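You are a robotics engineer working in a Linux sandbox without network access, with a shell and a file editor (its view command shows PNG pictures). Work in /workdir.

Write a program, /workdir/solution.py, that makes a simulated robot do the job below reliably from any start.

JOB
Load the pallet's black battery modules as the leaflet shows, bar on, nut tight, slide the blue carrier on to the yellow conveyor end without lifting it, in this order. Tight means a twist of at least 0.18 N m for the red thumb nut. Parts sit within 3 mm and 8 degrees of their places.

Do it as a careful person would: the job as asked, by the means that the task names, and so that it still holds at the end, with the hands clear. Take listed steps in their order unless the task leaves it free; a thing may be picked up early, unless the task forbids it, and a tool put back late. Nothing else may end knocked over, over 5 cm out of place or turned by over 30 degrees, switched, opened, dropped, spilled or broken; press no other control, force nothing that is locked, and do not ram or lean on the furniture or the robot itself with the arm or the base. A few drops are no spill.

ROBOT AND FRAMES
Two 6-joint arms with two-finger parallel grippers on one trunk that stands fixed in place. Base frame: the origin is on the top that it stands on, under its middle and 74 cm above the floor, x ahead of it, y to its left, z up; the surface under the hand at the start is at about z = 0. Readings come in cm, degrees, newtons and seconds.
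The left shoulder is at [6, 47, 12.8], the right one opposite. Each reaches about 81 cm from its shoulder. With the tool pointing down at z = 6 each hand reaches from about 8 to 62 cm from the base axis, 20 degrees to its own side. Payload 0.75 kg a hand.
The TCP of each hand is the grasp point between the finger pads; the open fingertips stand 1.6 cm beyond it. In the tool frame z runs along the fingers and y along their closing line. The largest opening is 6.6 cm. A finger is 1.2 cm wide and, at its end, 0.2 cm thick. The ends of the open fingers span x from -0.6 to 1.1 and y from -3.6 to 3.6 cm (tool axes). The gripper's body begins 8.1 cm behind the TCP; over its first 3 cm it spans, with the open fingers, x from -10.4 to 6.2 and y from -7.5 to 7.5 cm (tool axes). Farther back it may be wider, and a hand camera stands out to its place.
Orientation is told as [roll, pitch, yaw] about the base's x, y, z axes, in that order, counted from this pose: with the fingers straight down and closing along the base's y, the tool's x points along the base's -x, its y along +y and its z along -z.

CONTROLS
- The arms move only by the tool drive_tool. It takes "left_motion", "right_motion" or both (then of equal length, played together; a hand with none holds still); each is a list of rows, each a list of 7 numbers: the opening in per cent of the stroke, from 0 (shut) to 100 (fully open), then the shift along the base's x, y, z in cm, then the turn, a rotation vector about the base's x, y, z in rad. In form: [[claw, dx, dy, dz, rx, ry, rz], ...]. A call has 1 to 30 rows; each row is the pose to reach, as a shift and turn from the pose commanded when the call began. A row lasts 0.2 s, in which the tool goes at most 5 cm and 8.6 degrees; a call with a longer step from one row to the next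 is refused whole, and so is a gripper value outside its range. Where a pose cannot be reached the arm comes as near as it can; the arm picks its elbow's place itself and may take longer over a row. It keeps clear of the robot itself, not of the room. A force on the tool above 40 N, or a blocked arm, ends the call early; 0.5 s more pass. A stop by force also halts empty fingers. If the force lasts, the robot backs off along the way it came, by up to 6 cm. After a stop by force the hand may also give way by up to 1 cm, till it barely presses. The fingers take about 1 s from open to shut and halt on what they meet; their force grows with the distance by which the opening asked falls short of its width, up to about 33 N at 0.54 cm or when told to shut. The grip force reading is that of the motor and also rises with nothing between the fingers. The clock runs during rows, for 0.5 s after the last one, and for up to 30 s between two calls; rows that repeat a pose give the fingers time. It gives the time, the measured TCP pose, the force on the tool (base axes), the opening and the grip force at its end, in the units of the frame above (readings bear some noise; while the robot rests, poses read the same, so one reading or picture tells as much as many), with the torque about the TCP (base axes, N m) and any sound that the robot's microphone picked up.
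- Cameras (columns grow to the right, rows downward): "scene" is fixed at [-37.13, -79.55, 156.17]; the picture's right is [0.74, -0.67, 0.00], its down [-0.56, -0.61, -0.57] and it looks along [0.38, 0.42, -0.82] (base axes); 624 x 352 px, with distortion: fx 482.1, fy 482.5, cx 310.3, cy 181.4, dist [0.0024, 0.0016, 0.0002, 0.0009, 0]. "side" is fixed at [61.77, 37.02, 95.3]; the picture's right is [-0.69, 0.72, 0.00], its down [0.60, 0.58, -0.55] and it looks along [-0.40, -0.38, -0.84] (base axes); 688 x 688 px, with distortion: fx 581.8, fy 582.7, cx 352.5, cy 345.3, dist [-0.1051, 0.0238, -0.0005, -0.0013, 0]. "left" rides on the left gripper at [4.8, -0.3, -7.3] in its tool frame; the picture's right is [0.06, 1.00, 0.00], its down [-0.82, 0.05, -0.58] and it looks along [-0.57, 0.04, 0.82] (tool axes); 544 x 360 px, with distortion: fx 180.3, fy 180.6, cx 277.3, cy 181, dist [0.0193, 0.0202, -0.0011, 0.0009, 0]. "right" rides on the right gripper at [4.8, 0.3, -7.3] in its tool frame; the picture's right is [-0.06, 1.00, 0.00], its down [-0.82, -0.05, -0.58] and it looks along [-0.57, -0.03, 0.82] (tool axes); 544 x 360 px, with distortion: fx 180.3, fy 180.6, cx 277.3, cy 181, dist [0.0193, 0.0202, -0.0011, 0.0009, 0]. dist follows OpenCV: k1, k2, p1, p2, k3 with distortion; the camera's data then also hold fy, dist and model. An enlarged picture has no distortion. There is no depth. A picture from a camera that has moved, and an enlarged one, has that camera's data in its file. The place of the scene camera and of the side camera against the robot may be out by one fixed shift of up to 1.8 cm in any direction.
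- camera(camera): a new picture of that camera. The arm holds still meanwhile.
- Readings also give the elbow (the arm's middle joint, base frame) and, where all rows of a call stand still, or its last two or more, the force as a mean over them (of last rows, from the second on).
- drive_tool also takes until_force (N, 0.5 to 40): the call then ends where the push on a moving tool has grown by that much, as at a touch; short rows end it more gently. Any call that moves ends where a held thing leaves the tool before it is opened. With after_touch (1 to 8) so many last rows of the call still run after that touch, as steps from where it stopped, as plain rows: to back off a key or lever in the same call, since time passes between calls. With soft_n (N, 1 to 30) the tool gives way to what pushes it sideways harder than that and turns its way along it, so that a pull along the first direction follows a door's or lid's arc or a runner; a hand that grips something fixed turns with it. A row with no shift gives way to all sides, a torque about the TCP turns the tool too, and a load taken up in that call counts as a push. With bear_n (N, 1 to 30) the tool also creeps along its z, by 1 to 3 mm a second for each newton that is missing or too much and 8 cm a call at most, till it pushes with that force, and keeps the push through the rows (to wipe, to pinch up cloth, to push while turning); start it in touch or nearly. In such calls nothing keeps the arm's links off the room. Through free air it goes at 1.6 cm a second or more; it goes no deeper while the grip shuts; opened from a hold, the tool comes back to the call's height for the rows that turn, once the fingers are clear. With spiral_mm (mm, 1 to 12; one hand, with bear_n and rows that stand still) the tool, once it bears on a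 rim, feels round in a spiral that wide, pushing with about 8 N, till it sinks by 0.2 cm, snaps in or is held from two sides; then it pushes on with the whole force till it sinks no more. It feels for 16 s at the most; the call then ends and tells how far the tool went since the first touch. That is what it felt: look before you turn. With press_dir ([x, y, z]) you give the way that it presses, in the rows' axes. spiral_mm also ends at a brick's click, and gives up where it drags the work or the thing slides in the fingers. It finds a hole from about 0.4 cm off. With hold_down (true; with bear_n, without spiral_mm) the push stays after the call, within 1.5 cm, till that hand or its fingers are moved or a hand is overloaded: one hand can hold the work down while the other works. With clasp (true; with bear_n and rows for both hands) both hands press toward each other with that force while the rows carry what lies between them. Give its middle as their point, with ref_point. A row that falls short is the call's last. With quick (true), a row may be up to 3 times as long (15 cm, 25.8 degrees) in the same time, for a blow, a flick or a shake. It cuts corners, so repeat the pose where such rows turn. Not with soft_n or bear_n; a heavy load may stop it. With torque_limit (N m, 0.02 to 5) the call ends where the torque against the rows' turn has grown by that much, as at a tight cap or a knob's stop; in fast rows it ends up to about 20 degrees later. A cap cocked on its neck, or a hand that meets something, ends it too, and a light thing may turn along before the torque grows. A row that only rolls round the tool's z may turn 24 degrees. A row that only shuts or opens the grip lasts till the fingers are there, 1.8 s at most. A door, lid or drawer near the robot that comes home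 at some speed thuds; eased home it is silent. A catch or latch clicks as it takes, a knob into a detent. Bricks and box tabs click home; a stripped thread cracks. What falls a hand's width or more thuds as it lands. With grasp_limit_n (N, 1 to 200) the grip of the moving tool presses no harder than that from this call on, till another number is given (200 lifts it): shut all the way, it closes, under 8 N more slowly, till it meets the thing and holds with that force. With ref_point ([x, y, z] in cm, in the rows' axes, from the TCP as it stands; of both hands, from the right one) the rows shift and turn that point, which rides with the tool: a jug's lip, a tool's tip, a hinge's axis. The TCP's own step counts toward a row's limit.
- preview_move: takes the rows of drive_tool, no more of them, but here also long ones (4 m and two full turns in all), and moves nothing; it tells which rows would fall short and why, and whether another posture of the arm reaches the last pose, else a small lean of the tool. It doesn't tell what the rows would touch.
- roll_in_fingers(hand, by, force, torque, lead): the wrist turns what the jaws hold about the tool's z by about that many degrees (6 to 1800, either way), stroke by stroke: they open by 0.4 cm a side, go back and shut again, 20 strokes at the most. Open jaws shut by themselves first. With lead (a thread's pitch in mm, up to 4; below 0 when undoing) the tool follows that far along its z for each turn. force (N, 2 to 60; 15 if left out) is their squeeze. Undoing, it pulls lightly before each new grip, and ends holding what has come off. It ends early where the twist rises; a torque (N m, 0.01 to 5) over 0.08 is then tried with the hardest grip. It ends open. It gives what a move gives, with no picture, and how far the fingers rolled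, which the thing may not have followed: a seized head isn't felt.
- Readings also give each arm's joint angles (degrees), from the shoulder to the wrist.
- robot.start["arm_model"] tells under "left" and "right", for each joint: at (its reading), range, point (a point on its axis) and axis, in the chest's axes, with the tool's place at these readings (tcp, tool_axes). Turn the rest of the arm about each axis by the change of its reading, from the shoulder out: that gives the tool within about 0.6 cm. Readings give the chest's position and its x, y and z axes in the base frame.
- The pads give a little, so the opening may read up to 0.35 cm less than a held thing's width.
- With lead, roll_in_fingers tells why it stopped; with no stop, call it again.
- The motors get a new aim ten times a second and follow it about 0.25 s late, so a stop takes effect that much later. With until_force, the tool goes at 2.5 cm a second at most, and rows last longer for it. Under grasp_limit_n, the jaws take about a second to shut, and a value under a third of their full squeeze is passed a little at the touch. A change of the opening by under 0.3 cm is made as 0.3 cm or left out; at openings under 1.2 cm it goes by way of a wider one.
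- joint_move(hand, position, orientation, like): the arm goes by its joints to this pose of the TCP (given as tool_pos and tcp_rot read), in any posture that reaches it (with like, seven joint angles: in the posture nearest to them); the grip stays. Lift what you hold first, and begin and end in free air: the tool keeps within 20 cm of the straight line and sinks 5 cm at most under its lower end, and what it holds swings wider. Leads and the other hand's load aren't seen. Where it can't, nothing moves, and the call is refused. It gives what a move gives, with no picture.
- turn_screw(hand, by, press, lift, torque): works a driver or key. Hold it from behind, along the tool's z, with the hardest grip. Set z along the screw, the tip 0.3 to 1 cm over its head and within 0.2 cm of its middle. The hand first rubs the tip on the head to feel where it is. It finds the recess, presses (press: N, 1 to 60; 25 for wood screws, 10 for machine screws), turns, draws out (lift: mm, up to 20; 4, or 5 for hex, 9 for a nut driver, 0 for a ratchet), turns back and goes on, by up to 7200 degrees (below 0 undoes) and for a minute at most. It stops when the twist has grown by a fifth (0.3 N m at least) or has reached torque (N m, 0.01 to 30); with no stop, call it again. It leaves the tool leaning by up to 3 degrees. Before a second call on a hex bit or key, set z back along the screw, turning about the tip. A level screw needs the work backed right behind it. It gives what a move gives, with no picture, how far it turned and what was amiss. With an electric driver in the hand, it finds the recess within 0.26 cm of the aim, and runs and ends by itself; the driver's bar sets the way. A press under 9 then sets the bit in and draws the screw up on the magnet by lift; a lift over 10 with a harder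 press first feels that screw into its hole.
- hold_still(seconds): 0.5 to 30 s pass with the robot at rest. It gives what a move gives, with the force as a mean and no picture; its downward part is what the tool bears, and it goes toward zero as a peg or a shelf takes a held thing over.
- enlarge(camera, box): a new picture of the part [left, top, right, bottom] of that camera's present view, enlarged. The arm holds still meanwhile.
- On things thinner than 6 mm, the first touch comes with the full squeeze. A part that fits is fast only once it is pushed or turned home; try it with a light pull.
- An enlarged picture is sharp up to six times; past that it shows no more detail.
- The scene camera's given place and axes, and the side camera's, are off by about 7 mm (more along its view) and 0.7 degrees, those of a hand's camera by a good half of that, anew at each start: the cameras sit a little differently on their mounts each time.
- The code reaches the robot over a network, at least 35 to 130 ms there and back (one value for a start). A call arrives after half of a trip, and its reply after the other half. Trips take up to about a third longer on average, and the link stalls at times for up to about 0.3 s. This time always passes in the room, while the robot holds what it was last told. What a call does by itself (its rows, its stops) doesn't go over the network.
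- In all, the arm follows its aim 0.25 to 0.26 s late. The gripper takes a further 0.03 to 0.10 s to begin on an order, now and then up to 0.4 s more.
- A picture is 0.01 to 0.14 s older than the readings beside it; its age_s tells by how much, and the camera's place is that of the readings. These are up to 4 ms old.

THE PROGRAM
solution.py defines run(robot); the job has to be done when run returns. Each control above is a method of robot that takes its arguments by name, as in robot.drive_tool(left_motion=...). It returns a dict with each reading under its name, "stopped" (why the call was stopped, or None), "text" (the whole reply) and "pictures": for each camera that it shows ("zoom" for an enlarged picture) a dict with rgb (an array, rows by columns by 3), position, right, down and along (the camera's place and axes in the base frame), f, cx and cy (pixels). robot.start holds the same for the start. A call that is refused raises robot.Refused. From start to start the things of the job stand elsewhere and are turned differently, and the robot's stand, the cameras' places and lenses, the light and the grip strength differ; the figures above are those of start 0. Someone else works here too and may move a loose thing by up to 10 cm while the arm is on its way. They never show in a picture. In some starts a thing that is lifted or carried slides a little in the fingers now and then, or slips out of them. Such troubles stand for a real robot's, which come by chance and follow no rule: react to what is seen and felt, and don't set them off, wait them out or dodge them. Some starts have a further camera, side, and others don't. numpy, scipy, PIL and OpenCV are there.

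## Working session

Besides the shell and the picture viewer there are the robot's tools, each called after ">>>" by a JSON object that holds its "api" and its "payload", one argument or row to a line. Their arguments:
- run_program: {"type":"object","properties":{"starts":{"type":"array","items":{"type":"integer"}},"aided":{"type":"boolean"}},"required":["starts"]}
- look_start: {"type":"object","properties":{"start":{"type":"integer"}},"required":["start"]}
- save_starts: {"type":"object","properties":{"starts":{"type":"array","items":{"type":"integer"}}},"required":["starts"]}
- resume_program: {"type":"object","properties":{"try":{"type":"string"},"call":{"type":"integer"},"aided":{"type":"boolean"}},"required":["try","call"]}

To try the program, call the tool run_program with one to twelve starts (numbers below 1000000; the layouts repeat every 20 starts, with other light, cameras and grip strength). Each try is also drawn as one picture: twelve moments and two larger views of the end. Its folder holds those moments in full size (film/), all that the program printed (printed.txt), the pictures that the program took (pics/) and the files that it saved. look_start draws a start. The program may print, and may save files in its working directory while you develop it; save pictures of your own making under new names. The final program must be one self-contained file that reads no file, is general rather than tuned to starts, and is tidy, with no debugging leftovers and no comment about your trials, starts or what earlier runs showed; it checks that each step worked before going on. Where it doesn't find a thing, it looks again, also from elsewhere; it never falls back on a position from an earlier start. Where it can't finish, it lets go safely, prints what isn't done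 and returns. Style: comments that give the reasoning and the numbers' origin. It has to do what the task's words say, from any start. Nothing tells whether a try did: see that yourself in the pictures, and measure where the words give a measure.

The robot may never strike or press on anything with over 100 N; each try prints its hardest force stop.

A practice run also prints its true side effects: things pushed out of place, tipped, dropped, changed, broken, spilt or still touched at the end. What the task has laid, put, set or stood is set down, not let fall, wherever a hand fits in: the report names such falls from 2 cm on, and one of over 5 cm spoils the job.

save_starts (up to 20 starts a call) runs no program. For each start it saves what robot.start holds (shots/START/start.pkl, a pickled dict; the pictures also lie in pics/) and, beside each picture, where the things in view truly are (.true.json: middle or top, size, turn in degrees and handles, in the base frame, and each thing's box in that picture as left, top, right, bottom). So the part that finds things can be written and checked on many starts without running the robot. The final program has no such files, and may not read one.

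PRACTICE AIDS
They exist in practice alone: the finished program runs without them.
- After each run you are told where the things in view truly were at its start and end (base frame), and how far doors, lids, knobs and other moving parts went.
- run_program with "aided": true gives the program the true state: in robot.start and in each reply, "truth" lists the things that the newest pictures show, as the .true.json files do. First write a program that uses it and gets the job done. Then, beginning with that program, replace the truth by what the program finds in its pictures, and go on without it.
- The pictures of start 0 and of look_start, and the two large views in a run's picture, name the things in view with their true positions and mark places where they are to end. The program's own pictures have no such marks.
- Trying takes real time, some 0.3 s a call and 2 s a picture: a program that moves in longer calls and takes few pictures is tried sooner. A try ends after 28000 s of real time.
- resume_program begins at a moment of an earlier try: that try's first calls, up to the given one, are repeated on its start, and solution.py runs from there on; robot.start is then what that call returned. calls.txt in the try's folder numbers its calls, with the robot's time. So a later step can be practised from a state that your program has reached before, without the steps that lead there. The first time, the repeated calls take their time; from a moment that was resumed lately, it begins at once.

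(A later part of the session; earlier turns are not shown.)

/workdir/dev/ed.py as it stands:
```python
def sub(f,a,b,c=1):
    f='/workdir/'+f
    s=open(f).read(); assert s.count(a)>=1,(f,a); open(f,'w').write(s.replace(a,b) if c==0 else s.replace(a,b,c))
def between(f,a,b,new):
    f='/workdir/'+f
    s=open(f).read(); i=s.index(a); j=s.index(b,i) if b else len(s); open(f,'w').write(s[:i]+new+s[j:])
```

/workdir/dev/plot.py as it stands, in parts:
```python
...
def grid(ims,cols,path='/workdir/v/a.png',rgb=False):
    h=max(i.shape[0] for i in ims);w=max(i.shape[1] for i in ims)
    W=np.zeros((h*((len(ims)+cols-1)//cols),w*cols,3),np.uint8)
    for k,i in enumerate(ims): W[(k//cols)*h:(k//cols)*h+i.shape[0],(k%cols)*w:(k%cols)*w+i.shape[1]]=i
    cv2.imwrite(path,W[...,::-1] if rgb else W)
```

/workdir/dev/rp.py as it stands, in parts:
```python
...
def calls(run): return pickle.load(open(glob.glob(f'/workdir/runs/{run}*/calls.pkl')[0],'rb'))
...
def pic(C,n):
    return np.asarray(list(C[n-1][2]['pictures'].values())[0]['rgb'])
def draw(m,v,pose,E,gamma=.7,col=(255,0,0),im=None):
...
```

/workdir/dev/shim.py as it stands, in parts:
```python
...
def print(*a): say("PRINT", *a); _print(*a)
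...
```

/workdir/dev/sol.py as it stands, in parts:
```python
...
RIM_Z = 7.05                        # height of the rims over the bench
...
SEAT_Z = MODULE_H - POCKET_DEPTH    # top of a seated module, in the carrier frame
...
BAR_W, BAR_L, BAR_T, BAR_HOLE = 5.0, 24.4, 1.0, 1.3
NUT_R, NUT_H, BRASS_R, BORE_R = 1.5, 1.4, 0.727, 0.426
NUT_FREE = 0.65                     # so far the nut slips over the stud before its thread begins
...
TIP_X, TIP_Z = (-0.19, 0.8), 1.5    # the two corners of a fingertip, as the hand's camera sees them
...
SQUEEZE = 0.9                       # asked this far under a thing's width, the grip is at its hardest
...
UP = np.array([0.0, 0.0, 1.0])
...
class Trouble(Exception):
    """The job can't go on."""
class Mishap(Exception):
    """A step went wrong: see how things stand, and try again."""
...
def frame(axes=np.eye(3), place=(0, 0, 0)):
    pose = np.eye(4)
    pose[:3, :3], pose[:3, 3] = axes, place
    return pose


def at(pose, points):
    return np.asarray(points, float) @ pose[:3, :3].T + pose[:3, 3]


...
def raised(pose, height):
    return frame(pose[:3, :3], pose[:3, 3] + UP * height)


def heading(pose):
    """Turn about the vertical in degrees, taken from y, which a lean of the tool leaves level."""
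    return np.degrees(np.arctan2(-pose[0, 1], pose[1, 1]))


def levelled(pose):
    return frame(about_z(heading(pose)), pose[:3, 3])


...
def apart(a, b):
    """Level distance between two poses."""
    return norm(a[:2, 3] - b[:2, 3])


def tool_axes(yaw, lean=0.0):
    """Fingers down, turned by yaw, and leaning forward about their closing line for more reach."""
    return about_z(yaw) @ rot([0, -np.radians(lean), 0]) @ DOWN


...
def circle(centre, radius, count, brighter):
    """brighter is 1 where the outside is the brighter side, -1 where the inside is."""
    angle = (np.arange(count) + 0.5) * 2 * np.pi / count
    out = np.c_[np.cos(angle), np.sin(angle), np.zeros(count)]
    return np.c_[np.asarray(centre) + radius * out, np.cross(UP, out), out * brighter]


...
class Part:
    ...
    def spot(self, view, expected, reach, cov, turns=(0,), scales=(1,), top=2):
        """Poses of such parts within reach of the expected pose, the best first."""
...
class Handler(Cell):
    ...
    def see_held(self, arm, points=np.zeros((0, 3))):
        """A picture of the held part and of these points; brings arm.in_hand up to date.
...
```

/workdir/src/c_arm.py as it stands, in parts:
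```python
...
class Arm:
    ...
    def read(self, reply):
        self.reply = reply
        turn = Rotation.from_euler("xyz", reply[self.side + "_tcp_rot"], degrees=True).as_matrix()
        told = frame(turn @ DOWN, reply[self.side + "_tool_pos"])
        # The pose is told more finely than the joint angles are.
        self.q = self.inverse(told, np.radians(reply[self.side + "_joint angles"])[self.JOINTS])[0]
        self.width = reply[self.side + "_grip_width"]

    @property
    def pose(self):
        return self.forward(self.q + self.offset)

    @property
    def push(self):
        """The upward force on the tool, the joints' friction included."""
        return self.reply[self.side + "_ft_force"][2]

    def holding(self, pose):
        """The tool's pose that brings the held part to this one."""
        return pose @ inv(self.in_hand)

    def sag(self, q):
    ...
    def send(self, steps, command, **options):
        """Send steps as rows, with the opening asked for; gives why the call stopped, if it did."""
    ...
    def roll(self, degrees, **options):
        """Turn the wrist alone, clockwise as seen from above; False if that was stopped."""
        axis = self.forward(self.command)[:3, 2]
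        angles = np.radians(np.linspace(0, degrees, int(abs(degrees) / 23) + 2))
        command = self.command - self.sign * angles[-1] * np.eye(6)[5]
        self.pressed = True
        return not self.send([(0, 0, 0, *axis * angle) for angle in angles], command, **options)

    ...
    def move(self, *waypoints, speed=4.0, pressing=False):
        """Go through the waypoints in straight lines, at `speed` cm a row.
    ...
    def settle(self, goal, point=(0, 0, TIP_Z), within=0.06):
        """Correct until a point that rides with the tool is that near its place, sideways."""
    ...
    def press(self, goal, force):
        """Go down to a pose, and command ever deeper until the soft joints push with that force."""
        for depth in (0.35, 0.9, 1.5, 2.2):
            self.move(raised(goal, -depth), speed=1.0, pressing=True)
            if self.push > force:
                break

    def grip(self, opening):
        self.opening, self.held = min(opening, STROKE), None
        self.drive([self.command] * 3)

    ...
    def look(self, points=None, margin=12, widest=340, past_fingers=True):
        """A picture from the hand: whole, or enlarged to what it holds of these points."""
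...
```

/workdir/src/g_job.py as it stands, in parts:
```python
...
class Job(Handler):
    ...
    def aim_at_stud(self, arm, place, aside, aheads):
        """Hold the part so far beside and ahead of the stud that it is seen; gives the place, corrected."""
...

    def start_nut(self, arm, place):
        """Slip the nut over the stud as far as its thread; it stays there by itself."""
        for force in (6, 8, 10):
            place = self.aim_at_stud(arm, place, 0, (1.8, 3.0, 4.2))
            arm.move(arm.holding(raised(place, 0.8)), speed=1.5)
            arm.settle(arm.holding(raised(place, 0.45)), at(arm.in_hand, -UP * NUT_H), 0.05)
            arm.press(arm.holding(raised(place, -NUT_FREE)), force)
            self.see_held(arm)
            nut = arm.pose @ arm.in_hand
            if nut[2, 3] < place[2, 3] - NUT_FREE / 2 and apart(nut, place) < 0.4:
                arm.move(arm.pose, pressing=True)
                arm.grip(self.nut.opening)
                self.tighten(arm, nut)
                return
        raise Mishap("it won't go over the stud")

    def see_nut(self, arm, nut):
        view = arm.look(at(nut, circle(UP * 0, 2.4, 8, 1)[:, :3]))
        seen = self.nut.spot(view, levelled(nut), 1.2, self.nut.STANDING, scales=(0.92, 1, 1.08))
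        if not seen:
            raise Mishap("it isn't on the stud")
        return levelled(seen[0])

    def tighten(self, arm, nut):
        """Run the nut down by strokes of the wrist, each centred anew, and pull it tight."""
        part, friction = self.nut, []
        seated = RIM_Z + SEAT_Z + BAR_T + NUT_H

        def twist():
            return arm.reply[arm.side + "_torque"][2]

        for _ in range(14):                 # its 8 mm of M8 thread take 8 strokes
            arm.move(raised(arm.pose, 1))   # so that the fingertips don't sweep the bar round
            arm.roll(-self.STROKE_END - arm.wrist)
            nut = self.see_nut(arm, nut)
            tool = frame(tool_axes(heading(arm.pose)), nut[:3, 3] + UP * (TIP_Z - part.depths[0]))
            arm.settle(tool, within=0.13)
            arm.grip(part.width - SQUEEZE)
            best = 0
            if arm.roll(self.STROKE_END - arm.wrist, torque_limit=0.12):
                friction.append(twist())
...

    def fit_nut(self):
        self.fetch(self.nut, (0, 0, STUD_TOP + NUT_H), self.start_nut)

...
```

```bash
cd /workdir; grep -n "nut" runs/016_start79/log.txt | head -5; awk '/see_stud/{n++} n>=2' runs/016_start79/log.txt | cut -c1-220 | head -110
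```

```text
309:[261] note nut 24/0.33 25/0.35 7/0.54 6/0.50 27/0.38 24/0.33 19/0.26 7/0.32
312:[263] note nut 14/0.19 14/0.19 14/0.19 13/0.18 14/0.19 72/1.00 72/1.00 11/0.15
317:[267] see_held nut 65/0.90 65/0.90 18/0.29 65/0.90 65/0.90 [34.96 -3.9  19.24] h-0.0 t1.0 inhand [0.02 0.03 0.47] d[ 0.05 -0.05 -0.06] [ 0.2  0.3 -0. ] | err [ 1.05 -0.01  0.24] trueyaw 3 tilt 1
326:[276] see_held nut 72/1.00 72/1.00 13/0.28 72/1.00 72/1.00 [33.49 -5.03 17.3 ] h0.0 t0.1 inhand [0.03 0.03 0.47] d[ 0.01 -0.    0.  ] [ 0.   0.6 -0. ] | err [ 0.99 -0.03  0.2 ] trueyaw 2 tilt 0
331:[281] see_nut 64/0.89 64/0.89 7/0.10 4/0.06 [33.26 -5.18 17.33] h0.0 t0.0| err [ 0.76 -0.18  0.23] trueyaw 2 tilt 0
[247] see_stud 48/1.00 True [33.45 -5.03  7.05] h-0.0 t0.0| err [ 0.95  0.07 -0.05] trueyaw 0 tilt 0
[248] move r t=434 to [33.44 -4.75 19.17] h89.9 t4.3 err [-0.    0.03  0.22] 0.2deg F[-4.4 -7.  -4.7] w4.96
[249] move r t=435 to [33.44 -4.75 18.37] h89.9 t4.3 err [-0.04  0.02 -0.05] 0.3deg F[4.4 6.8 1.1] w4.96
[250] move r t=437 to [33.44 -4.75 14.91] h89.9 t4.3 err [ 0.01 -0.1   0.34] 0.5deg F[1.7 4.6 7.5] w4.96
[251] move r t=438 to [33.44 -4.75 14.36] h89.9 t4.3 err [0.03 0.01 0.89] 0.8deg F[ 0.6 -0.2 17. ] w4.96
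[252] see_held bar 117/0.93 116/0.92 38/0.79 57/0.48 56/0.47 117/0.93 116/0.92 38/0.79 [33.41 -4.96 15.14] h-0.1 t0.2 inhand [0.34 0.   0.11] d[ 0.05  0.02 -0.05] [-0.3  0.6  0.1] | err [ 0.91 -0.05  0.14] trueyaw 0 tilt
[253] move r t=440 to [33.41 -4.62 15.28] h89.9 t5.0 err [ 0.07 -0.12 -0.02] 0.0deg F[-2.9 -5.4  1.3] w4.96
[254] grip r 5.9 -> 5.94 f0.1
[255] move r t=443 to [33.5  -4.76 17.82] h89.9 t4.7 err [ 0.02  0.08 -0.05] 0.2deg F[-3.2 -4.9 -2.9] w5.94
[256] move r t=447 to [ 36.91 -38.71  32.  ] h15.0 t15.0 err [-0.05  0.21  0.08] 0.1deg F[ 0.6  0.3 -2.8] w5.94
[258] move r t=451 to [ 26.57 -22.48  32.  ] h50.0 t15.0 err [ 0.14 -0.15 -0.36] 0.7deg F[-2.4 -3.1 -3.7] w5.94
[260] move r t=454 to [ 48.91 -33.79  29.62] h-0.0 t0.0 err [-0.09 -0.15 -0.38] 0.7deg F[-7.5 -2.7 -4.2] w6.61
[261] note nut 24/0.33 25/0.35 7/0.54 6/0.50 27/0.38 24/0.33 19/0.26 7/0.32
        [ 50.54 -33.51   6.49] h-0.0 t0.0| err [ 0.74 -0.11  0.09] trueyaw 3 tilt 0
[262] move r t=458 to [ 50.54 -33.51  10.19] h40.0 t0.0 err [-0.11 -0.06 -0.18] 0.6deg F[2.1 0.  1. ] w3.8
[263] note nut 14/0.19 14/0.19 14/0.19 13/0.18 14/0.19 72/1.00 72/1.00 11/0.15
        [ 50.52 -33.36   6.52] h-0.0 t0.0| err [0.72 0.04 0.12] trueyaw 3 tilt 0
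[264] move r t=460 to [ 50.52 -33.36   7.12] h40.0 t0.0 err [ 0.03 -0.07 -0.07] 0.5deg F[ 0.6 -0.5  2. ] w3.8
[265] grip r 2.1 -> 2.87 f32.6
[266] move r t=465 to [34.85 -3.93 20.22] h40.2 t0.4 err [ 0.12 -0.02 -0.55] 0.6deg F[-5.  -8.2 -3.6] w2.87
[267] see_held nut 65/0.90 65/0.90 18/0.29 65/0.90 65/0.90 [34.96 -3.9  19.24] h-0.0 t1.0 inhand [0.02 0.03 0.47] d[ 0.05 -0.05 -0.06] [ 0.2  0.3 -0. ] | err [ 1.05 -0.01  0.24] trueyaw 3 tilt 1
[268] see_stud 48/1.00 True [33.59 -4.98  7.05] h-0.0 t0.0| err [ 1.09  0.02 -0.05] trueyaw 0 tilt 0
[269] move r t=468 to [33.62 -4.99 19.16] h40.2 t0.4 err [-0.12 -0.04 -0.25] 0.4deg F[4.7 7.8 2.5] w2.87
[270] move r t=469 to [33.62 -4.99 18.81] h40.2 t0.4 err [-0.09 -0.04  0.08] 0.3deg F[3.9 6.5 1.6] w2.87
[271] move r t=470 to [33.62 -4.99 18.81] h40.2 t0.4 err [-0.02  0.09 -0.05] 0.3deg F[4.2 5.3 1.7] w2.87
[272] move r t=471 to [33.62 -4.99 18.81] h40.2 t0.4 err [0.09 0.05 0.  ] 0.3deg F[-1.3 -1.6 -2.6] w2.87
[273] move r t=473 to [33.62 -4.99 18.81] h40.2 t0.4 err [ 0.06 -0.21  0.05] 0.3deg F[ 1.3  1.5 -0.6] w2.87
[274] move r t=475 to [33.62 -4.99 17.36] h40.2 t0.4 err [-0.08 -0.08  0.72] 0.4deg F[3.4 4.7 2.9] w2.87
[275] move r t=477 to [33.62 -4.99 16.81] h40.2 t0.4 err [-0.11 -0.11  0.94] 0.6deg F[-2.8 -3.8 18.4] w2.87
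[276] see_held nut 72/1.00 72/1.00 13/0.28 72/1.00 72/1.00 [33.49 -5.03 17.3 ] h0.0 t0.1 inhand [0.03 0.03 0.47] d[ 0.01 -0.    0.  ] [ 0.   0.6 -0. ] | err [ 0.99 -0.03  0.2 ] trueyaw 2 tilt 0
[277] move r t=478 to [33.52 -5.04 17.77] h40.3 t0.9 err [-0.   -0.06 -0.02] 0.1deg F[0.1 0.3 9.5] w2.84
[278] grip r 3.9 -> 3.86 f0.0
[279] move r t=481 to [33.53 -5.07 18.38] h40.4 t0.5 err [ 0.03  0.02 -0.47] 0.5deg F[-3.8 -7.  -3.7] w3.86
[280] roll -166 t=484 wrist -150 F[-1.5 -1.4  0.3] T0.05 w3.86
[281] see_nut 64/0.89 64/0.89 7/0.10 4/0.06 [33.26 -5.18 17.33] h0.0 t0.0| err [ 0.76 -0.18  0.23] trueyaw 2 tilt 0
[282] move r t=485 to [33.26 -5.18 17.93] h-153.4 t0.0 err [ 0.07 -0.1  -0.75] 0.9deg F[5.1 7.1 2.2] w3.86
[283] move r t=486 to [33.26 -5.18 17.93] h-153.4 t0.0 err [-0.07 -0.04 -0.2 ] 0.3deg F[-0.4 -0.7 -2. ] w3.86
[284] grip r 2.1 -> 2.87 f26.7
[285] roll 299 t=492 wrist 150 F[-1.4 -3.3 -4.1] T0.03 w2.87
[286] grip r 3.9 -> 3.86 f0.1
[287] move r t=495 to [33.41 -5.38 19.39] h-92.5 t0.2 err [-0.02  0.02 -0.37] 0.2deg F[-4.3 -6.6 -3.5] w3.86
[288] roll -299 t=499 wrist -150 F[-0.6 -1.5  0.4] T-0.01 w3.86
[289] see_nut 65/0.90 65/0.90 9/0.13 65/0.90 65/0.90 [33.25 -5.16 17.33] h0.0 t0.0| err [ 0.75 -0.16  0.23] trueyaw 65 tilt 0
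[290] move r t=502 to [33.25 -5.16 17.93] h-153.4 t0.0 err [ 0.07 -0.06 -0.63] 0.5deg F[5.3 8.  1.4] w3.86
[291] move r t=503 to [33.25 -5.16 17.93] h-153.4 t0.0 err [ 0.04 -0.07 -0.42] 0.4deg F[ 0.6 -0.3 -2.8] w3.86
[292] move r t=504 to [33.25 -5.16 17.93] h-153.4 t0.0 err [-0.05 -0.02 -0.07] 0.3deg F[-0.1 -0.2 -2.4] w3.86
[293] grip r 2.1 -> 2.84 f32.6
[294] roll 299 t=509 wrist 150 F[ 1.8  1.1 -2.3] T-0.01 w2.84
[295] grip r 3.9 -> 3.83 f0.0
[296] move r t=512 to [33.3  -5.25 19.56] h-92.7 t0.5 err [-0.01  0.05 -0.38] 0.3deg F[-4.9 -6.5 -3.5] w3.83
[297] roll -300 t=516 wrist -150 F[2.2 1.5 1.8] T-0.01 w3.83
[298] see_nut 64/0.89 64/0.89 12/0.17 64/0.89 64/0.89 [33.22 -5.21 17.34] h0.0 t0.0| err [ 0.72 -0.21  0.24] trueyaw 128 tilt 0
[299] move r t=518 to [33.22 -5.21 17.94] h-153.1 t0.0 err [-0.05 -0.08 -0.66] 0.8deg F[3.3 6.7 2. ] w3.83
[300] move r t=519 to [33.22 -5.21 17.94] h-153.1 t0.0 err [-0.04 -0.01 -0.26] 0.3deg F[-1.1 -0.1 -2.2] w3.83
[301] grip r 2.1 -> 2.81 f33.0
[302] roll 300 t=525 wrist 150 F[ 2.7  1.5 -0.4] T0.0 w2.81
[303] grip r 3.9 -> 3.83 f0.1
[304] move r t=528 to [33.4  -5.21 19.16] h-92.9 t0.5 err [-0.02 -0.01 -0.25] 0.3deg F[-3.4 -4.9 -2.1] w3.83
[305] roll -300 t=532 wrist -150 F[1.4 1.5 2.1] T0.01 w3.83
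[306] see_nut 66/0.92 66/0.92 14/0.20 66/0.92 66/0.92 [33.23 -5.16 17.31] h0.0 t0.0| err [ 0.73 -0.16  0.21] trueyaw 189 tilt 0
[307] move r t=534 to [33.23 -5.16 17.91] h-153.3 t0.0 err [ 0.08 -0.03 -0.57] 0.5deg F[4.7 7.3 1.6] w3.83
[308] move r t=535 to [33.23 -5.16 17.91] h-153.3 t0.0 err [-0.02  0.   -0.26] 0.2deg F[ 0.5 -1.  -3.6] w3.83
[309] grip r 2.1 -> 2.84 f26.5
[310] roll 299 t=541 wrist 150 F[3.5 1.7 2.2] T0.0 w2.84
[311] grip r 3.9 -> 3.83 f0.1
[312] move r t=544 to [33.24 -5.15 19.37] h-92.4 t0.4 err [-0.03  0.05 -0.46] 0.2deg F[-5.  -6.7 -3.5] w3.83
[313] roll -300 t=548 wrist -150 F[0.4 0.9 1.8] T0.02 w3.83
[314] see_nut 64/0.89 64/0.89 13/0.18 64/0.89 64/0.89 [33.25 -5.16 17.33] h0.0 t0.0| err [ 0.75 -0.16  0.23] trueyaw 251 tilt 0
[315] move r t=549 to [33.25 -5.16 17.93] h-153.1 t0.0 err [-0.07 -0.04 -0.55] 0.5deg F[4.  7.2 1.5] w3.83
[316] move r t=551 to [33.25 -5.16 17.93] h-153.1 t0.0 err [-0.06 -0.03 -0.14] 0.5deg F[-1.2 -2.  -2.5] w3.83
[317] grip r 2.1 -> 2.81 f32.8
[318] roll 300 t=557 wrist 150 F[ 0.1 -1.7  0.4] T0.01 w2.81
[319] grip r 3.9 -> 3.8 f0.0
[320] move r t=560 to [33.47 -5.35 19.06] h-93.0 t0.2 err [ 0.    0.05 -0.39] 0.3deg F[-3.  -6.2 -3.5] w3.8
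[321] roll -300 t=564 wrist -150 F[-0.7 -0.5 -2. ] T-0.02 w3.8
[322] see_nut 66/0.92 66/0.92 9/0.14 66/0.92 66/0.92 [33.22 -5.17 17.33] h0.0 t0.0| err [ 0.72 -0.17  0.23] trueyaw -49 tilt 0
[323] move r t=566 to [33.22 -5.17 17.93] h-153.7 t0.0 err [ 0.05  0.02 -0.65] 0.6deg F[5.1 7.4 1.8] w3.8
[324] move r t=567 to [33.22 -5.17 17.93] h-153.7 t0.0 err [ 0.01 -0.   -0.09] 0.1deg F[ 1.2  2.4 -1. ] w3.8
[325] grip r 2.1 -> 2.81 f26.6
[326] roll 299 t=572 wrist 150 F[3.7 4.9 2. ] T-0.01 w2.81
[327] grip r 3.9 -> 3.83 f0.0
[328] move r t=576 to [33.4  -5.38 19.27] h-92.9 t0.2 err [-0.03 -0.03 -0.43] 0.3deg F[-4.  -6.8 -2.9] w3.83
[329] roll -300 t=580 wrist -150 F[-1.9 -2.2 -0.4] T0.0 w3.83
[330] see_nut 64/0.89 64/0.89 8/0.12 64/0.89 64/0.89 [33.23 -5.17 17.34] h0.0 t0.0| err [ 0.73 -0.17  0.24] trueyaw 12 tilt 0
[331] move r t=582 to [33.23 -5.17 17.94] h-153.6 t0.0 err [ 0.04  0.03 -0.56] 0.4deg F[4.6 7.2 1.6] w3.83
[332] move r t=583 to [33.23 -5.17 17.94] h-153.6 t0.0 err [ 0.02  0.01 -0.12] 0.2deg F[ 1.1  1.4 -1.3] w3.83
[333] grip r 2.1 -> 2.81 f26.6
[334] roll 300 t=589 wrist 150 F[4.6 5.5 1.9] T-0.03 w2.81
[335] grip r 3.9 -> 3.83 f0.1
[336] move r t=594 to [33.39 -5.37 19.3 ] h-93.1 t0.4 err [-0.01 -0.   -0.33] 0.2deg F[-4.6 -6.5 -2.8] w3.83
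[337] roll -300 t=597 wrist -150 F[0.6 1.7 1.2] T0.0 w3.83
[338] see_nut 65/0.90 65/0.90 11/0.17 65/0.90 65/0.90 [33.24 -5.17 17.33] h0.0 t0.0| err [ 0.74 -0.17  0.23] trueyaw 73 tilt 0
[339] move r t=599 to [33.24 -5.17 17.93] h-153.7 t0.0 err [ 0.06  0.04 -0.66] 0.5deg F[3.4 6.6 0.6] w3.83
[340] move r t=600 to [33.24 -5.17 17.93] h-153.7 t0.0 err [-0.01  0.02 -0.25] 0.1deg F[ 0.2 -0.2 -2.9] w3.83
[341] grip r 2.1 -> 2.81 f26.3
[342] roll 299 t=606 wrist 150 F[3.5 6.6 1.2] T-0.02 w2.81
[343] grip r 3.9 -> 3.83 f0.1
[344] move r t=609 to [33.3  -5.12 19.54] h-92.6 t0.8 err [-0.06  0.03 -0.33] 0.2deg F[-4.1 -6.9 -3.1] w3.83
[345] roll -300 t=613 wrist -150 F[2.5 4.2 1.6] T-0.05 w3.83
[346] PRINT The nut: it isn't on the stud.
[347] grip r 3.9 -> 3.83 f0.0
[347] PRINT The nut: the arm doesn't reach that far.
[348] grip r 3.9 -> 3.83 f0.1
[348] PRINT The nut: the arm doesn't reach that far.
[349] grip r 3.9 -> 3.83 f0.1
[349] PRINT The nut: the arm doesn't reach that far.
[350] grip r 3.9 -> 3.83 f0.0
[350] PRINT The nut: the arm doesn't reach that far.
[351] grip r 3.9 -> 3.83 f0.1
[351] PRINT The nut: the arm doesn't reach that far.
```

```bash
cd /workdir; awk '/see_stud/{n++} n>=2' runs/016_start76/log.txt | cut -c1-220 | head -70; ls runs/016_start67; nproc; free -g
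```

```text
[270] see_stud 48/1.00 True [ 32.55 -15.17   7.05] h-0.3 t0.0| err [ 0.05 -0.17 -0.05] trueyaw 0 tilt 0
[271] move r t=500 to [ 32.55 -15.18  19.26] h39.7 t0.6 err [-0.04 -0.07  0.01] 0.0deg F[3.1 3.8 1.9] w2.83
[272] move r t=502 to [ 32.55 -15.18  18.91] h39.7 t0.6 err [-0.03 -0.02  0.05] 0.1deg F[ 1.  -0.1  2.4] w2.83
[273] move r t=503 to [ 32.55 -15.18  17.46] h39.7 t0.6 err [ 0.02 -0.08  0.3 ] 0.3deg F[-0.1 -0.3 15.8] w2.82
[274] see_held nut 70/0.97 70/0.97 14/0.19 70/0.97 70/0.97 [ 32.55 -15.18  17.2 ] h-0.2 t0.3 inhand [-0.    0.01  0.56] d[-0.   -0.   -0.01] [-0.1  0.6 -0. ] | err [ 0.04 -0.18  0.1 ] trueyaw 0 tilt 0
[275] move r t=505 to [ 32.54 -15.19  17.76] h39.8 t0.9 err [ 0.03 -0.07  0.  ] 0.1deg F[ 0.3 -0.2 14.9] w2.82
[276] grip r 3.9 -> 3.82 f0.0
[277] move r t=508 to [ 32.54 -15.26  18.78] h39.9 t0.8 err [-0.08 -0.03 -0.24] 0.4deg F[ 0.1  0.5 -2.2] w3.82
[278] roll -161 t=510 wrist -150 F[1.3 1.7 0.7] T-0.03 w3.82
[279] see_nut 62/0.86 61/0.85 14/0.20 62/0.86 61/0.85 [ 32.51 -15.2   17.25] h-0.2 t0.0| err [ 0.01 -0.2   0.15] trueyaw 0 tilt 0
[280] move r t=512 to [ 32.51 -15.2   17.85] h-159.5 t0.0 err [ 0.01 -0.03 -0.31] 0.4deg F[0.6 0.7 1.5] w3.82
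[281] grip r 2.1 -> 2.85 f27.2
[282] roll 300 t=517 wrist 150 F[ 0.4 -0.9  3.7] T0.04 w2.85
[283] grip r 3.9 -> 3.84 f0.1
[284] move r t=522 to [ 32.56 -15.37  18.41] h-99.4 t0.7 err [-0.01  0.01 -0.18] 0.3deg F[-0.3 -0.1 -3. ] w3.84
[285] roll -300 t=525 wrist -150 F[ 1.7  1.5 -0.7] T-0.04 w3.84
[286] see_nut 65/0.90 65/0.90 7/0.11 65/0.90 65/0.90 [ 32.5  -15.29  17.16] h-0.2 t0.0| err [ 0.   -0.19  0.16] trueyaw 62 tilt 0
[287] move r t=527 to [ 32.5  -15.29  17.76] h-160.1 t0.0 err [-0.06 -0.03 -0.24] 0.4deg F[4.2 4.5 1.1] w3.84
[288] grip r 2.1 -> 2.82 f32.6
[289] roll 299 t=533 wrist 150 F[ 0.6  1.9 -0.3] T0.02 w2.82
[290] grip r 3.9 -> 3.81 f0.1
[291] move r t=536 to [ 32.44 -15.31  18.47] h-99.5 t0.2 err [-0.02 -0.01 -0.27] 0.1deg F[ 0.5 -0.7 -2.8] w3.81
[292] roll -300 t=539 wrist -150 F[2.4 3.9 1.3] T0.03 w3.81
[293] see_nut 67/0.93 67/0.93 9/0.13 67/0.93 67/0.93 [ 32.38 -15.25  17.06] h-0.2 t0.0| err [ 0.08 -0.15  0.16] trueyaw 124 tilt 0
[294] move r t=541 to [ 32.38 -15.25  17.66] h-159.4 t0.0 err [ 0.01 -0.07 -0.09] 0.2deg F[-1.4  0.3  1.7] w3.81
[295] grip r 2.1 -> 2.8 f32.3
[296] roll 300 t=547 wrist 150 F[1.8 1.4 9.7] T0.06 w2.8
[297] grip r 3.9 -> 3.81 f0.1
[298] move r t=552 to [ 32.4  -15.29  18.44] h-99.0 t0.3 err [-0.04  0.04 -0.32] 0.3deg F[ 0.   0.4 -2.5] w3.81
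[299] roll -299 t=555 wrist -150 F[ 1.3  1.8 -0.6] T-0.01 w3.81
[300] see_nut 67/0.93 67/0.93 14/0.21 67/0.93 67/0.93 [ 32.36 -15.24  16.94] h-0.2 t0.0| err [ 0.06 -0.14  0.14] trueyaw 185 tilt 0
[301] move r t=557 to [ 32.36 -15.24  17.54] h-159.9 t0.0 err [-0.05 -0.01 -0.27] 0.4deg F[1.3 0.1 1.7] w3.81
[302] grip r 2.1 -> 2.82 f32.2
[303] roll 299 t=563 wrist 150 F[-0.9 -2.7  1.3] T0.04 w2.8
[304] grip r 3.9 -> 3.81 f0.1
[305] move r t=566 to [ 32.36 -15.33  17.99] h-98.9 t0.7 err [ 0.02  0.07 -0.24] 0.2deg F[-1.   0.4 -3.3] w3.81
[306] roll -299 t=570 wrist -150 F[2.4 3.7 0. ] T0.0 w3.81
[307] see_nut 72/1.00 72/1.00 14/0.19 72/1.00 72/1.00 [ 32.35 -15.29  16.89] h-0.2 t0.0| err [ 0.05 -0.19  0.19] trueyaw 246 tilt 0
[308] move r t=571 to [ 32.35 -15.29  17.49] h-159.6 t0.0 err [-0.04 -0.07 -0.28] 0.4deg F[3.1 4.3 1.3] w3.81
[309] grip r 2.1 -> 2.82 f33.2
[310] roll 300 t=577 wrist 150 F[ 1.5  1.7 -0.9] T0.07 w2.82
[311] grip r 3.9 -> 3.81 f0.1
[312] move r t=581 to [ 32.44 -15.54  18.13] h-99.3 t0.2 err [ 0.   -0.02 -0.22] 0.1deg F[-0.3  0.5 -2.3] w3.81
[313] roll -299 t=585 wrist -150 F[3.2 3.5 0.9] T0.02 w3.81
[314] see_nut 72/1.00 72/1.00 17/0.24 72/1.00 72/1.00 [ 32.35 -15.45  16.75] h-0.2 t0.0| err [ 0.05 -0.15  0.15] trueyaw -53 tilt 0
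[315] move r t=586 to [ 32.35 -15.45  17.35] h-160.1 t0.0 err [ 0.09 -0.16 -0.18] 0.3deg F[1.  0.9 1.2] w3.81
[316] move r t=588 to [ 32.35 -15.45  17.35] h-160.1 t0.0 err [-0.11  0.11 -0.29] 0.4deg F[-3.9 -3.9 -1.4] w3.81
[317] move r t=589 to [ 32.35 -15.45  17.35] h-160.1 t0.0 err [-0.04  0.04  0.05] 0.3deg F[ 1.1  2.7 -2.3] w3.81
[318] grip r 2.1 -> 2.82 f26.5
[319] roll 300 t=594 wrist 150 F[ 0.1  0.2 -9.7] T0.05 w2.82
[320] grip r 3.9 -> 3.81 f0.0
[321] move r t=597 to [ 32.43 -15.6   18.42] h-99.7 t0.2 err [-0.02 -0.01 -0.29] 0.1deg F[-0.3 -0.5 -2. ] w3.81
[322] roll -300 t=601 wrist -150 F[2.1 3.9 1.2] T-0.04 w3.81
[323] see_nut 72/1.00 72/1.00 15/0.21 72/1.00 72/1.00 [ 32.36 -15.53  16.65] h-0.2 t0.0| err [ 0.06 -0.23  0.15] trueyaw 7 tilt 0
[324] move r t=603 to [ 32.36 -15.53  17.25] h-160.4 t0.0 err [-0.15 -0.   -0.31] 0.2deg F[0.6 0.9 1.9] w3.81
[325] move r t=604 to [ 32.36 -15.53  17.25] h-160.4 t0.0 err [-0.13  0.03 -0.31] 0.5deg F[-3.4 -3.7 -1.6] w3.81
[326] move r t=605 to [ 32.36 -15.53  17.25] h-160.4 t0.0 err [-0.04  0.05 -0.15] 0.2deg F[ 0.8  0.4 -2.8] w3.81
[327] grip r 2.1 -> 2.82 f26.8
[328] roll 299 t=611 wrist 150 F[ 0.4  0.8 -3.6] T0.06 w2.82
[329] grip r 3.9 -> 3.81 f0.1
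[330] move r t=614 to [ 32.55 -15.64  18.32] h-100.1 t0.5 err [-0.01 -0.   -0.23] 0.2deg F[-1.  -0.6 -2.4] w3.81
[331] roll -300 t=618 wrist -150 F[3.  3.9 0.5] T0.0 w3.81
[332] see_nut 69/0.96 69/0.96 19/0.26 69/0.96 69/0.96 [ 32.41 -15.59  16.53] h-0.2 t0.0| err [ 0.01 -0.19  0.13] trueyaw 67 tilt 0
[333] move r t=620 to [ 32.41 -15.59  17.13] h-160.7 t0.0 err [ 0.01 -0.01 -0.29] 0.4deg F[ 1.1 -0.1  2.5] w3.81
[334] grip r 2.1 -> 2.82 f26.1
[335] STOPPED drive_tool stopped in row 7 (right hand): the torque grew by the amount asked; the commanded pose is now the measured one
[335] roll 299 t=624 wrist -62 F[-1.4 -0.9 -0.1] T-0.16 w2.82
[336] roll 5 t=625 wrist -57 F[-0.1 -1.5 -2.9] T0.21 w2.8
[337] roll 5 t=626 wrist -52 F[2.1 1.3 3.3] T0.28 w2.8
[338] roll 5 t=627 wrist -47 F[ 0.  -0.4 -1.8] T0.35 w2.8
pics
printed.txt
solution.py
2
               total        used        free      shared  buff/cache   available
Mem:               3           0           3           0           0           3
Swap:              0           0           0
```

```bash
cd /workdir; cat dev/ed.py; python3 - <<'E'
import sys; sys.path.insert(0,'dev')
from ed import *
between('src/g_job.py','    def start_nut(self','    def fit_nut(self','''    def start_nut(self, arm, place):
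        """Slip the nut over the stud as far as its thread, and screw it down."""
        for force in (6, 8, 10):
            place = self.aim_at_stud(arm, place, 0, (1.8, 3.0, 4.2))
            arm.move(arm.holding(raised(place, 0.8)), speed=1.5)
            arm.settle(arm.holding(raised(place, 0.45)), at(arm.in_hand, -UP * NUT_H), 0.05)
            arm.press(arm.holding(raised(place, -NUT_FREE)), force)
            self.see_held(arm)
            nut = arm.pose @ arm.in_hand
            if nut[2, 3] < place[2, 3] - NUT_FREE / 2 and apart(nut, place) < 0.4:
                try:
                    return self.tighten(arm, nut)
                finally:
                    arm.grip(self.nut.opening)
                    arm.move(raised(arm.pose, 4), speed=2.5)
                    arm.roll(-arm.wrist)
        raise Mishap("it won't go over the stud")

    def see_nut(self, arm, nut):
        view = arm.look(at(nut, circle(UP * 0, 2.4, 8, 1)[:, :3]))
        seen = self.nut.spot(view, levelled(nut), 1.2, self.nut.STANDING, scales=(0.92, 1, 1.08))
        if not seen:
            raise Mishap("it isn't on the stud")
        return levelled(seen[0])

    def pull_tight(self, arm, friction):
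        """Turn the seated nut on in small steps; gives the greatest twist beyond the joint's friction."""
        best, readings = 0, [0]
        while best < self.TWIST and len(readings) < 14 and arm.wrist < 168:
            arm.roll(5)                     # the twist grows by about 0.01 N m a degree
            readings.append(arm.twist - friction)
            best = max(best, np.mean(readings[-2:]))    # two readings halve the noise
            if readings[-1] < best - 0.1:
                break                       # the pads have slipped over a lobe
        return best

    def tighten(self, arm, nut):
        """Run the held nut down by strokes of the wrist, each centred anew, and pull it tight."""
        part, friction, pulls = self.nut, [0.05], []
        seated = RIM_Z + SEAT_Z + BAR_T + NUT_H
        for _ in range(18):                 # its 8 mm of M8 thread take 8 strokes
            low = nut[2, 3] < seated + 0.45
            if arm.roll(self.STROKE_END - arm.wrist, torque_limit=0.12):
                friction.append(arm.twist)
            elif low:
                pulls.append(self.pull_tight(arm, np.median(friction)))
            else:
                arm.roll(-40)               # it binds far above the bar: ease it, and go on
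            arm.move(arm.pose, pressing=True)
            arm.grip(part.opening)
            arm.move(raised(arm.pose, 1))   # so that the fingertips don't sweep the bar round
            # A weak grip slips short of the twist aimed at; then twice 0.19 N m has to do.
            if pulls and (pulls[-1] > self.TWIST - 0.04 or sum(pull > 0.19 for pull in pulls) > 1):
                if self.see_nut(arm, nut)[2, 3] > seated + 0.35:
                    break
                print(f"The nut is down on the bar, and tight with {max(pulls):.2f} N m.")
                return
            arm.roll(-self.STROKE_END - arm.wrist)
            nut = self.see_nut(arm, nut)
            tool = frame(tool_axes(heading(arm.pose)), nut[:3, 3] + UP * (TIP_Z - part.depths[0]))
            arm.settle(tool, within=0.13)
            arm.grip(part.width - SQUEEZE)
            # Until the thread has caught, the nut has to be pushed on to it; then the hand only
            # follows it, by the 1 mm that a stroke takes it down.
            if nut[2, 3] > seated + 0.6:
                arm.press(arm.pose, 5)
            else:
                arm.move(raised(arm.pose, -0.1), pressing=True)
        raise Trouble("the nut doesn't come tight on the bar")

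''')
sub('src/c_arm.py','''        self.pressed = True
        return not self.send([(0, 0, 0''','''        return not self.send([(0, 0, 0''')
sub('src/c_arm.py','''    def holding(self, pose):''','''    @property
    def twist(self):
        """The torque against a clockwise roll, the joint's friction included."""
        return self.reply[self.side + "_torque"][2]

    def holding(self, pose):''')
E
grep -n "rolled\|roll 5\|STOPPED" runs/016_start7[156]/log.txt runs/016_start63/log.txt | cut -c1-150 | tail -30
```

```text
def sub(f,a,b,c=1):
    f='/workdir/'+f
    s=open(f).read(); assert s.count(a)>=1,(f,a); open(f,'w').write(s.replace(a,b) if c==0 else s.replace(a,b,c))
def between(f,a,b,new):
    f='/workdir/'+f
    s=open(f).read(); i=s.index(a); j=s.index(b,i) if b else len(s); open(f,'w').write(s[:i]+new+s[j:])
runs/016_start71/log.txt:353:[309] STOPPED drive_tool stopped in row 8 (right hand): the torque grew by the amount asked; the commanded pose is now th
runs/016_start71/log.txt:355:[310] roll 5 t=524 wrist -39 F[1.  0.6 0.7] T0.19 w2.83
runs/016_start71/log.txt:356:[311] roll 5 t=525 wrist -34 F[1.4 0.3 0.7] T0.25 w2.83
runs/016_start71/log.txt:357:[312] roll 5 t=526 wrist -29 F[2.2 3.9 5.3] T0.31 w2.83
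runs/016_start75/log.txt:385:[336] STOPPED drive_tool stopped in row 10 (right hand): the torque grew by the amount asked; the commanded pose is now t
runs/016_start75/log.txt:387:[337] roll 5 t=581 wrist 9 F[0.8 0.3 0.8] T0.25 w2.8
runs/016_start75/log.txt:388:[338] roll 5 t=582 wrist 14 F[1.1 1.  1.8] T0.27 w2.8
runs/016_start75/log.txt:389:[339] roll 5 t=585 wrist 19 F[0.9 0.1 0.9] T0.31 w2.8
runs/016_start75/log.txt:390:[340] roll 5 t=586 wrist 24 F[ 1.  -0.6  1.2] T0.38 w2.8
runs/016_start76/log.txt:387:[335] STOPPED drive_tool stopped in row 7 (right hand): the torque grew by the amount asked; the commanded pose is now th
runs/016_start76/log.txt:389:[336] roll 5 t=625 wrist -57 F[-0.1 -1.5 -2.9] T0.21 w2.8
runs/016_start76/log.txt:390:[337] roll 5 t=626 wrist -52 F[2.1 1.3 3.3] T0.28 w2.8
runs/016_start76/log.txt:391:[338] roll 5 t=627 wrist -47 F[ 0.  -0.4 -1.8] T0.35 w2.8
runs/016_start63/log.txt:342:[298] STOPPED drive_tool stopped in row 9 (right hand): the torque grew by the amount asked; the commanded pose is now th
runs/016_start63/log.txt:344:[299] roll 5 t=509 wrist 16 F[ 0.4 -1.8  0.4] T0.29 w2.79
runs/016_start63/log.txt:345:[300] roll 5 t=510 wrist 21 F[-0.2 -1.2  0. ] T0.3 w2.79
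runs/016_start63/log.txt:346:[301] roll 5 t=511 wrist 26 F[-0.3 -2.8 -0.9] T0.34 w2.79
```

```bash
cd /workdir; sed -n '/^\[ 7[6-9]\]/,$p' runs/016_start72/log.txt | cut -c1-190 | head -60; python3 - <<'E'
import sys; sys.path.insert(0,'dev')
from rp import *
st,C=calls('016_start72')
ns=[i+1 for i,c in enumerate(C) if i>=82 and not isinstance(c[2],str) and c[2].get('pictures')]
print(ns)
ims=[pic(C,n).copy() for n in ns[:6]]
for im,n in zip(ims,ns): cv2.putText(im,str(n),(5,20),0,.6,(255,255,0),2)
grid(ims,3,rgb=True)
E
```

```text
[ 76] move l t=108 to [15.13 -3.16 11.53] h-40.4 t0.9 err [ 0.05  0.07 -0.68] 0.6deg F[ 0.2 -1.  -2.3] w5.51
[ 77] move l t=112 to [25. 41. 27.] h-0.0 t0.0 err [-0.23  0.23  0.12] 0.3deg F[ 1.8  0.3 -2.5] w5.51
[ 78] move r t=117 to [15.03 -2.71 12.32] h90.0 t0.0 err [-0.12 -0.03 -0.25] 0.1deg F[0.  0.8 1.9] w5.48
[ 79] note module 72/1.00 72/1.00 17/0.47 14/0.39 15/0.48 13/0.39 13/0.65 10/0.50
        [14.86 -3.03  8.78] h-0.0 t0.0| err [-0.14 -0.23  0.18] trueyaw 1 tilt 0
[ 80] move r t=119 to [14.86 -2.73  7.78] h90.0 t0.0 err [ 0.25 -0.04 -0.06] 0.1deg F[0.  1.3 1.5] w5.48
[ 81] move r t=120 to [14.86 -2.73  7.78] h90.0 t0.0 err [-0.11 -0.21 -0.1 ] 0.5deg F[ 0.1 -1.7 -0.3] w5.48
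[ 82] move r t=120 to [14.86 -2.73  7.78] h90.0 t0.0 err [-0.06 -0.05  0.03] 0.3deg F[-1.1 -5.5 -1.1] w5.48
[ 83] grip r 3.7 -> 4.52 f27.1
[ 84] STOPPED drive_tool stopped in row 7 (right hand): the held thing left the tool; the commanded pose is now the measured one
[ 84]    text: heard: thud
[ 84] PRINT The module: it slipped out of the fingers.
[ 85] grip r 5.5 -> 5.48 f0.1
[ 86] move r t=126 to [16.18 -3.36 25.55] h89.8 t0.4 err [-0.03  0.09 -0.  ] 0.2deg F[0.9 3.8 2.5] w6.58
[ 87] renew_command r unsure False slack [ 0.01  0.4  -0.07  0.02 -0.08  0.01]
[ 88] move r t=131 to [15.78 -3.33 30.48] h-0.0 t0.0 err [-0.04  0.09 -0.39] 0.5deg F[-1.9 -7.9 -5.3] w6.58
[ 89] note module 51/0.71 45/0.62 57/0.79 50/0.69 41/0.76 30/0.56 25/0.35 40/0.56
[ 90] move r t=132 to [ 4.78 -3.33 30.48] h-0.0 t0.0 err [ 0.01  0.13 -0.04] 0.5deg F[ 0.8  2.3 -1.4] w6.58
[ 91] note module 44/0.61 42/0.58 30/0.42 24/0.33 21/0.33 38/0.66 34/0.59 25/0.35
[ 92] move r t=135 to [22.42 -3.33 31.55] h-0.0 t12.0 err [ 0.01 -0.01 -0.19] 0.5deg F[-2.2 -6.2 -5. ] w6.58
[ 93] note module 43/0.60 32/0.44 42/0.58 35/0.49 45/0.62 37/0.51 32/0.44 24/0.33
[ 94] move r t=137 to [ 15.78 -18.33  30.48] h-0.0 t0.0 err [ 0.16  0.09 -0.11] 0.2deg F[1.8 3.8 3. ] w6.58
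[ 95] note module 52/0.72 45/0.62 48/0.67 41/0.57 42/0.82 32/0.64 29/0.40 24/0.33
[ 96] move r t=140 to [ 25. -41.  27.] h-0.0 t0.0 err [-0.06  0.04  0.09] 0.3deg F[3.1 2.4 3.1] w6.58
[ 97] move l t=142 to [16.44 12.02 29.31] h-0.0 t0.0 err [ 0.08 -0.06 -0.53] 0.9deg F[-0.4  3.9 -3.2] w6.61
[ 98] note module 51/0.71 40/0.56 27/0.73 21/0.57 15/0.24 31/0.47 26/0.40 26/0.43
[ 99] move l t=146 to [28.82 20.72 16.52] h-46.0 t0.0 err [-0.01  0.02 -0.53] 1.3deg F[ 0.2 -0.5  1.8] w5.51
[100] note module 49/0.68 46/0.64 32/0.44 27/0.38 31/0.72 29/0.67 29/0.40 22/0.31
        [28.64 20.94 12.83] h-9.0 t0.0| err [ 0.14 -0.36  0.23] trueyaw -9 tilt 0
        [27.52 27.57 12.87] h12.0 t0.0| err [ 0.12 -0.33  0.27] trueyaw 13 tilt 0
[101] move l t=148 to [28.85 20.73 11.83] h-45.0 t0.0 err [ 0.06 -0.02  0.12] 0.2deg F[ 0.  -0.8  2.8] w5.51
[102] grip l 3.7 -> 4.44 f32.0
[103] move l t=152 to [15.3  -3.19 16.57] h-35.9 t0.2 err [-0.11  0.03 -0.56] 0.5deg F[-0.5  7.5 -2.9] w4.44
[104] see_held module 66/1.00 66/1.00 19/0.26 66/1.00 66/1.00 [14.98 -2.93 16.91] h0.1 t0.6 inhand [ 0.3   0.04 -0.9 ] d[-0.06  0.07 -0.02] [-0.3 -0.1  0. ] | err [-0.12 -0.19  0.01] trueyaw
[105] move l t=153 to [15.21 -3.22  9.2 ] h-35.9 t0.4 err [-0.02  0.06 -0.19] 0.6deg F[ 0.1 -1.1  0.9] w4.44
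[106] move l t=155 to [15.21 -3.22  7.35] h-35.9 t0.4 err [ 0.15 -0.12  0.39] 0.2deg F[ 0.7 -1.2 14.3] w4.44
[107] move l t=156 to [15.37 -3.34  7.74] h-35.9 t0.3 err [ 0.01 -0.    0.  ] 0.0deg F[-0.8  0.   8.2] w4.44
[108] grip l 5.5 -> 5.45 f0.0
[109] move l t=158 to [15.37 -3.24 11.3 ] h-35.9 t0.1 err [-0.09  0.13 -0.8 ] 1.3deg F[-0.2 -1.1 -1.2] w5.45
[110] move l t=163 to [25. 41. 27.] h-0.0 t0.0 err [-0.08  0.23 -0.36] 0.3deg F[ 1.  -0.3 -2.3] w5.45
[111] move r t=167 to [15.15 -2.82 12.34] h90.0 t0.0 err [ 0.08 -0.2  -0.48] 0.3deg F[ 0.  -0.3  1.3] w5.48
[112] note module 71/0.99 70/0.97 19/0.53 16/0.44 10/0.37 12/0.71 11/0.65 23/0.39
        [15.05 -3.16  8.78] h-1.0 t0.0| err [-0.15 -0.26  0.18] trueyaw 0 tilt 0
[113] move r t=169 to [15.05 -2.86  7.78] h89.0 t0.0 err [0.07 0.18 0.1 ] 0.2deg F[0.7 1.8 2.4] w5.48
[114] grip r 3.7 -> 4.52 f26.9
[115] move r t=174 to [ 36.35 -13.34  25.99] h89.6 t0.1 err [ 0.06 -0.08 -0.13] 0.4deg F[-5.9 -5.6 -5.8] w4.52
[116] see_held module 57/0.90 55/0.86 19/0.26 56/0.90 55/0.86 [ 36.29 -13.89  26.86] h0.8 t0.9 inhand [ 0.44  0.01 -1.01] d[-0.04 -0.06 -0.11] [ 1. -1. -1.] | err [-0.17 -0.34  0.06] trueyaw
[117] move r t=175 to [ 36.28 -13.39  16.14] h88.6 t1.4 err [ 0.18  0.07 -0.19] 0.3deg F[0.7 1.  0.8] w4.52
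[118] see_held module 61/1.00 60/0.98 15/0.25 61/1.00 60/0.98 [ 36.36 -13.74  16.89] h-0.0 t1.3 inhand [ 0.41 -0.02 -1.  ] d[-0.03 -0.03  0.01] [-1.1  0.8  0. ] | err [-0.22 -0.41  0.09] tru
[118] see_carrier 253/0.90 253/0.90 24/0.09 [ 32.3  -10.42   7.05] h-0.0 t0.1| err [-0.2  -0.32 -0.05] trueyaw 0 tilt 0
[119] move r t=176 to [ 36.3  -13.32  15.25] h88.8 t0.1 err [ 0.14 -0.02 -0.28] 0.5deg F[ 4.8  4.7 -0.9] w4.52
[120] move r t=178 to [ 36.3  -13.32  12.73] h88.8 t0.1 err [0.01 0.04 0.39] 0.4deg F[2.1 1.  5.9] w4.52
[121] move r t=179 to [ 36.3  -13.32  12.18] h88.8 t0.1 err [0.04 0.12 0.9 ] 0.8deg F[ 0.1  0.4 19.6] w4.52
[122] see_held module 62/0.98 60/0.95 12/0.20 62/0.98 60/0.95 [ 36.24 -13.6   14.07] h0.1 t0.1 inhand [ 0.38 -0.03 -1.01] d[-0.03 -0.01 -0.01] [-0.3  0.5 -0. ] | err [-0.26 -0.3   0.07] true
[123] move r t=180 to [ 36.23 -13.21  13.07] h88.9 t0.7 err [0.11 0.01 0.02] 0.2deg F[-0.6 -0.4  8.4] w4.52
[124] grip r 5.5 -> 5.51 f0.0
[125] move r t=183 to [ 36.33 -13.19  16.94] h88.7 t0.6 err [ 0.03 -0.07 -0.56] 0.8deg F[ 1.2 -0.3 -2.3] w5.51
[126] move r t=187 to [ 25. -41.  27.] h-0.0 t0.0 err [-0.16 -0.06 -0.  ] 0.3deg F[3.4 1.8 2.8] w5.51
[127] move l t=190 to [37.4  21.93 16.6 ] h-52.0 t0.0 err [ 0.03  0.18 -0.63] 1.2deg F[0.9 0.5 2.1] w5.45
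[128] note module 27/0.38 28/0.39 23/0.32 23/0.32 18/0.25 25/0.35 23/0.32 21/0.29
[89, 91, 93, 95, 98, 100, 104, 112, 116, 118, 122, 128, 132, 140, 144, 146, 149, 155, 159, 161, 166, 171, 175, 183, 187, 189, 192, 198, 202, 210, 215, 217, 220, 226, 230, 232, 235, 240, 242, 244, 246, 248, 250, 252, 254, 256, 258, 260, 262, 264, 266, 268, 270, 273, 275, 277, 278, 281, 283, 285]
```

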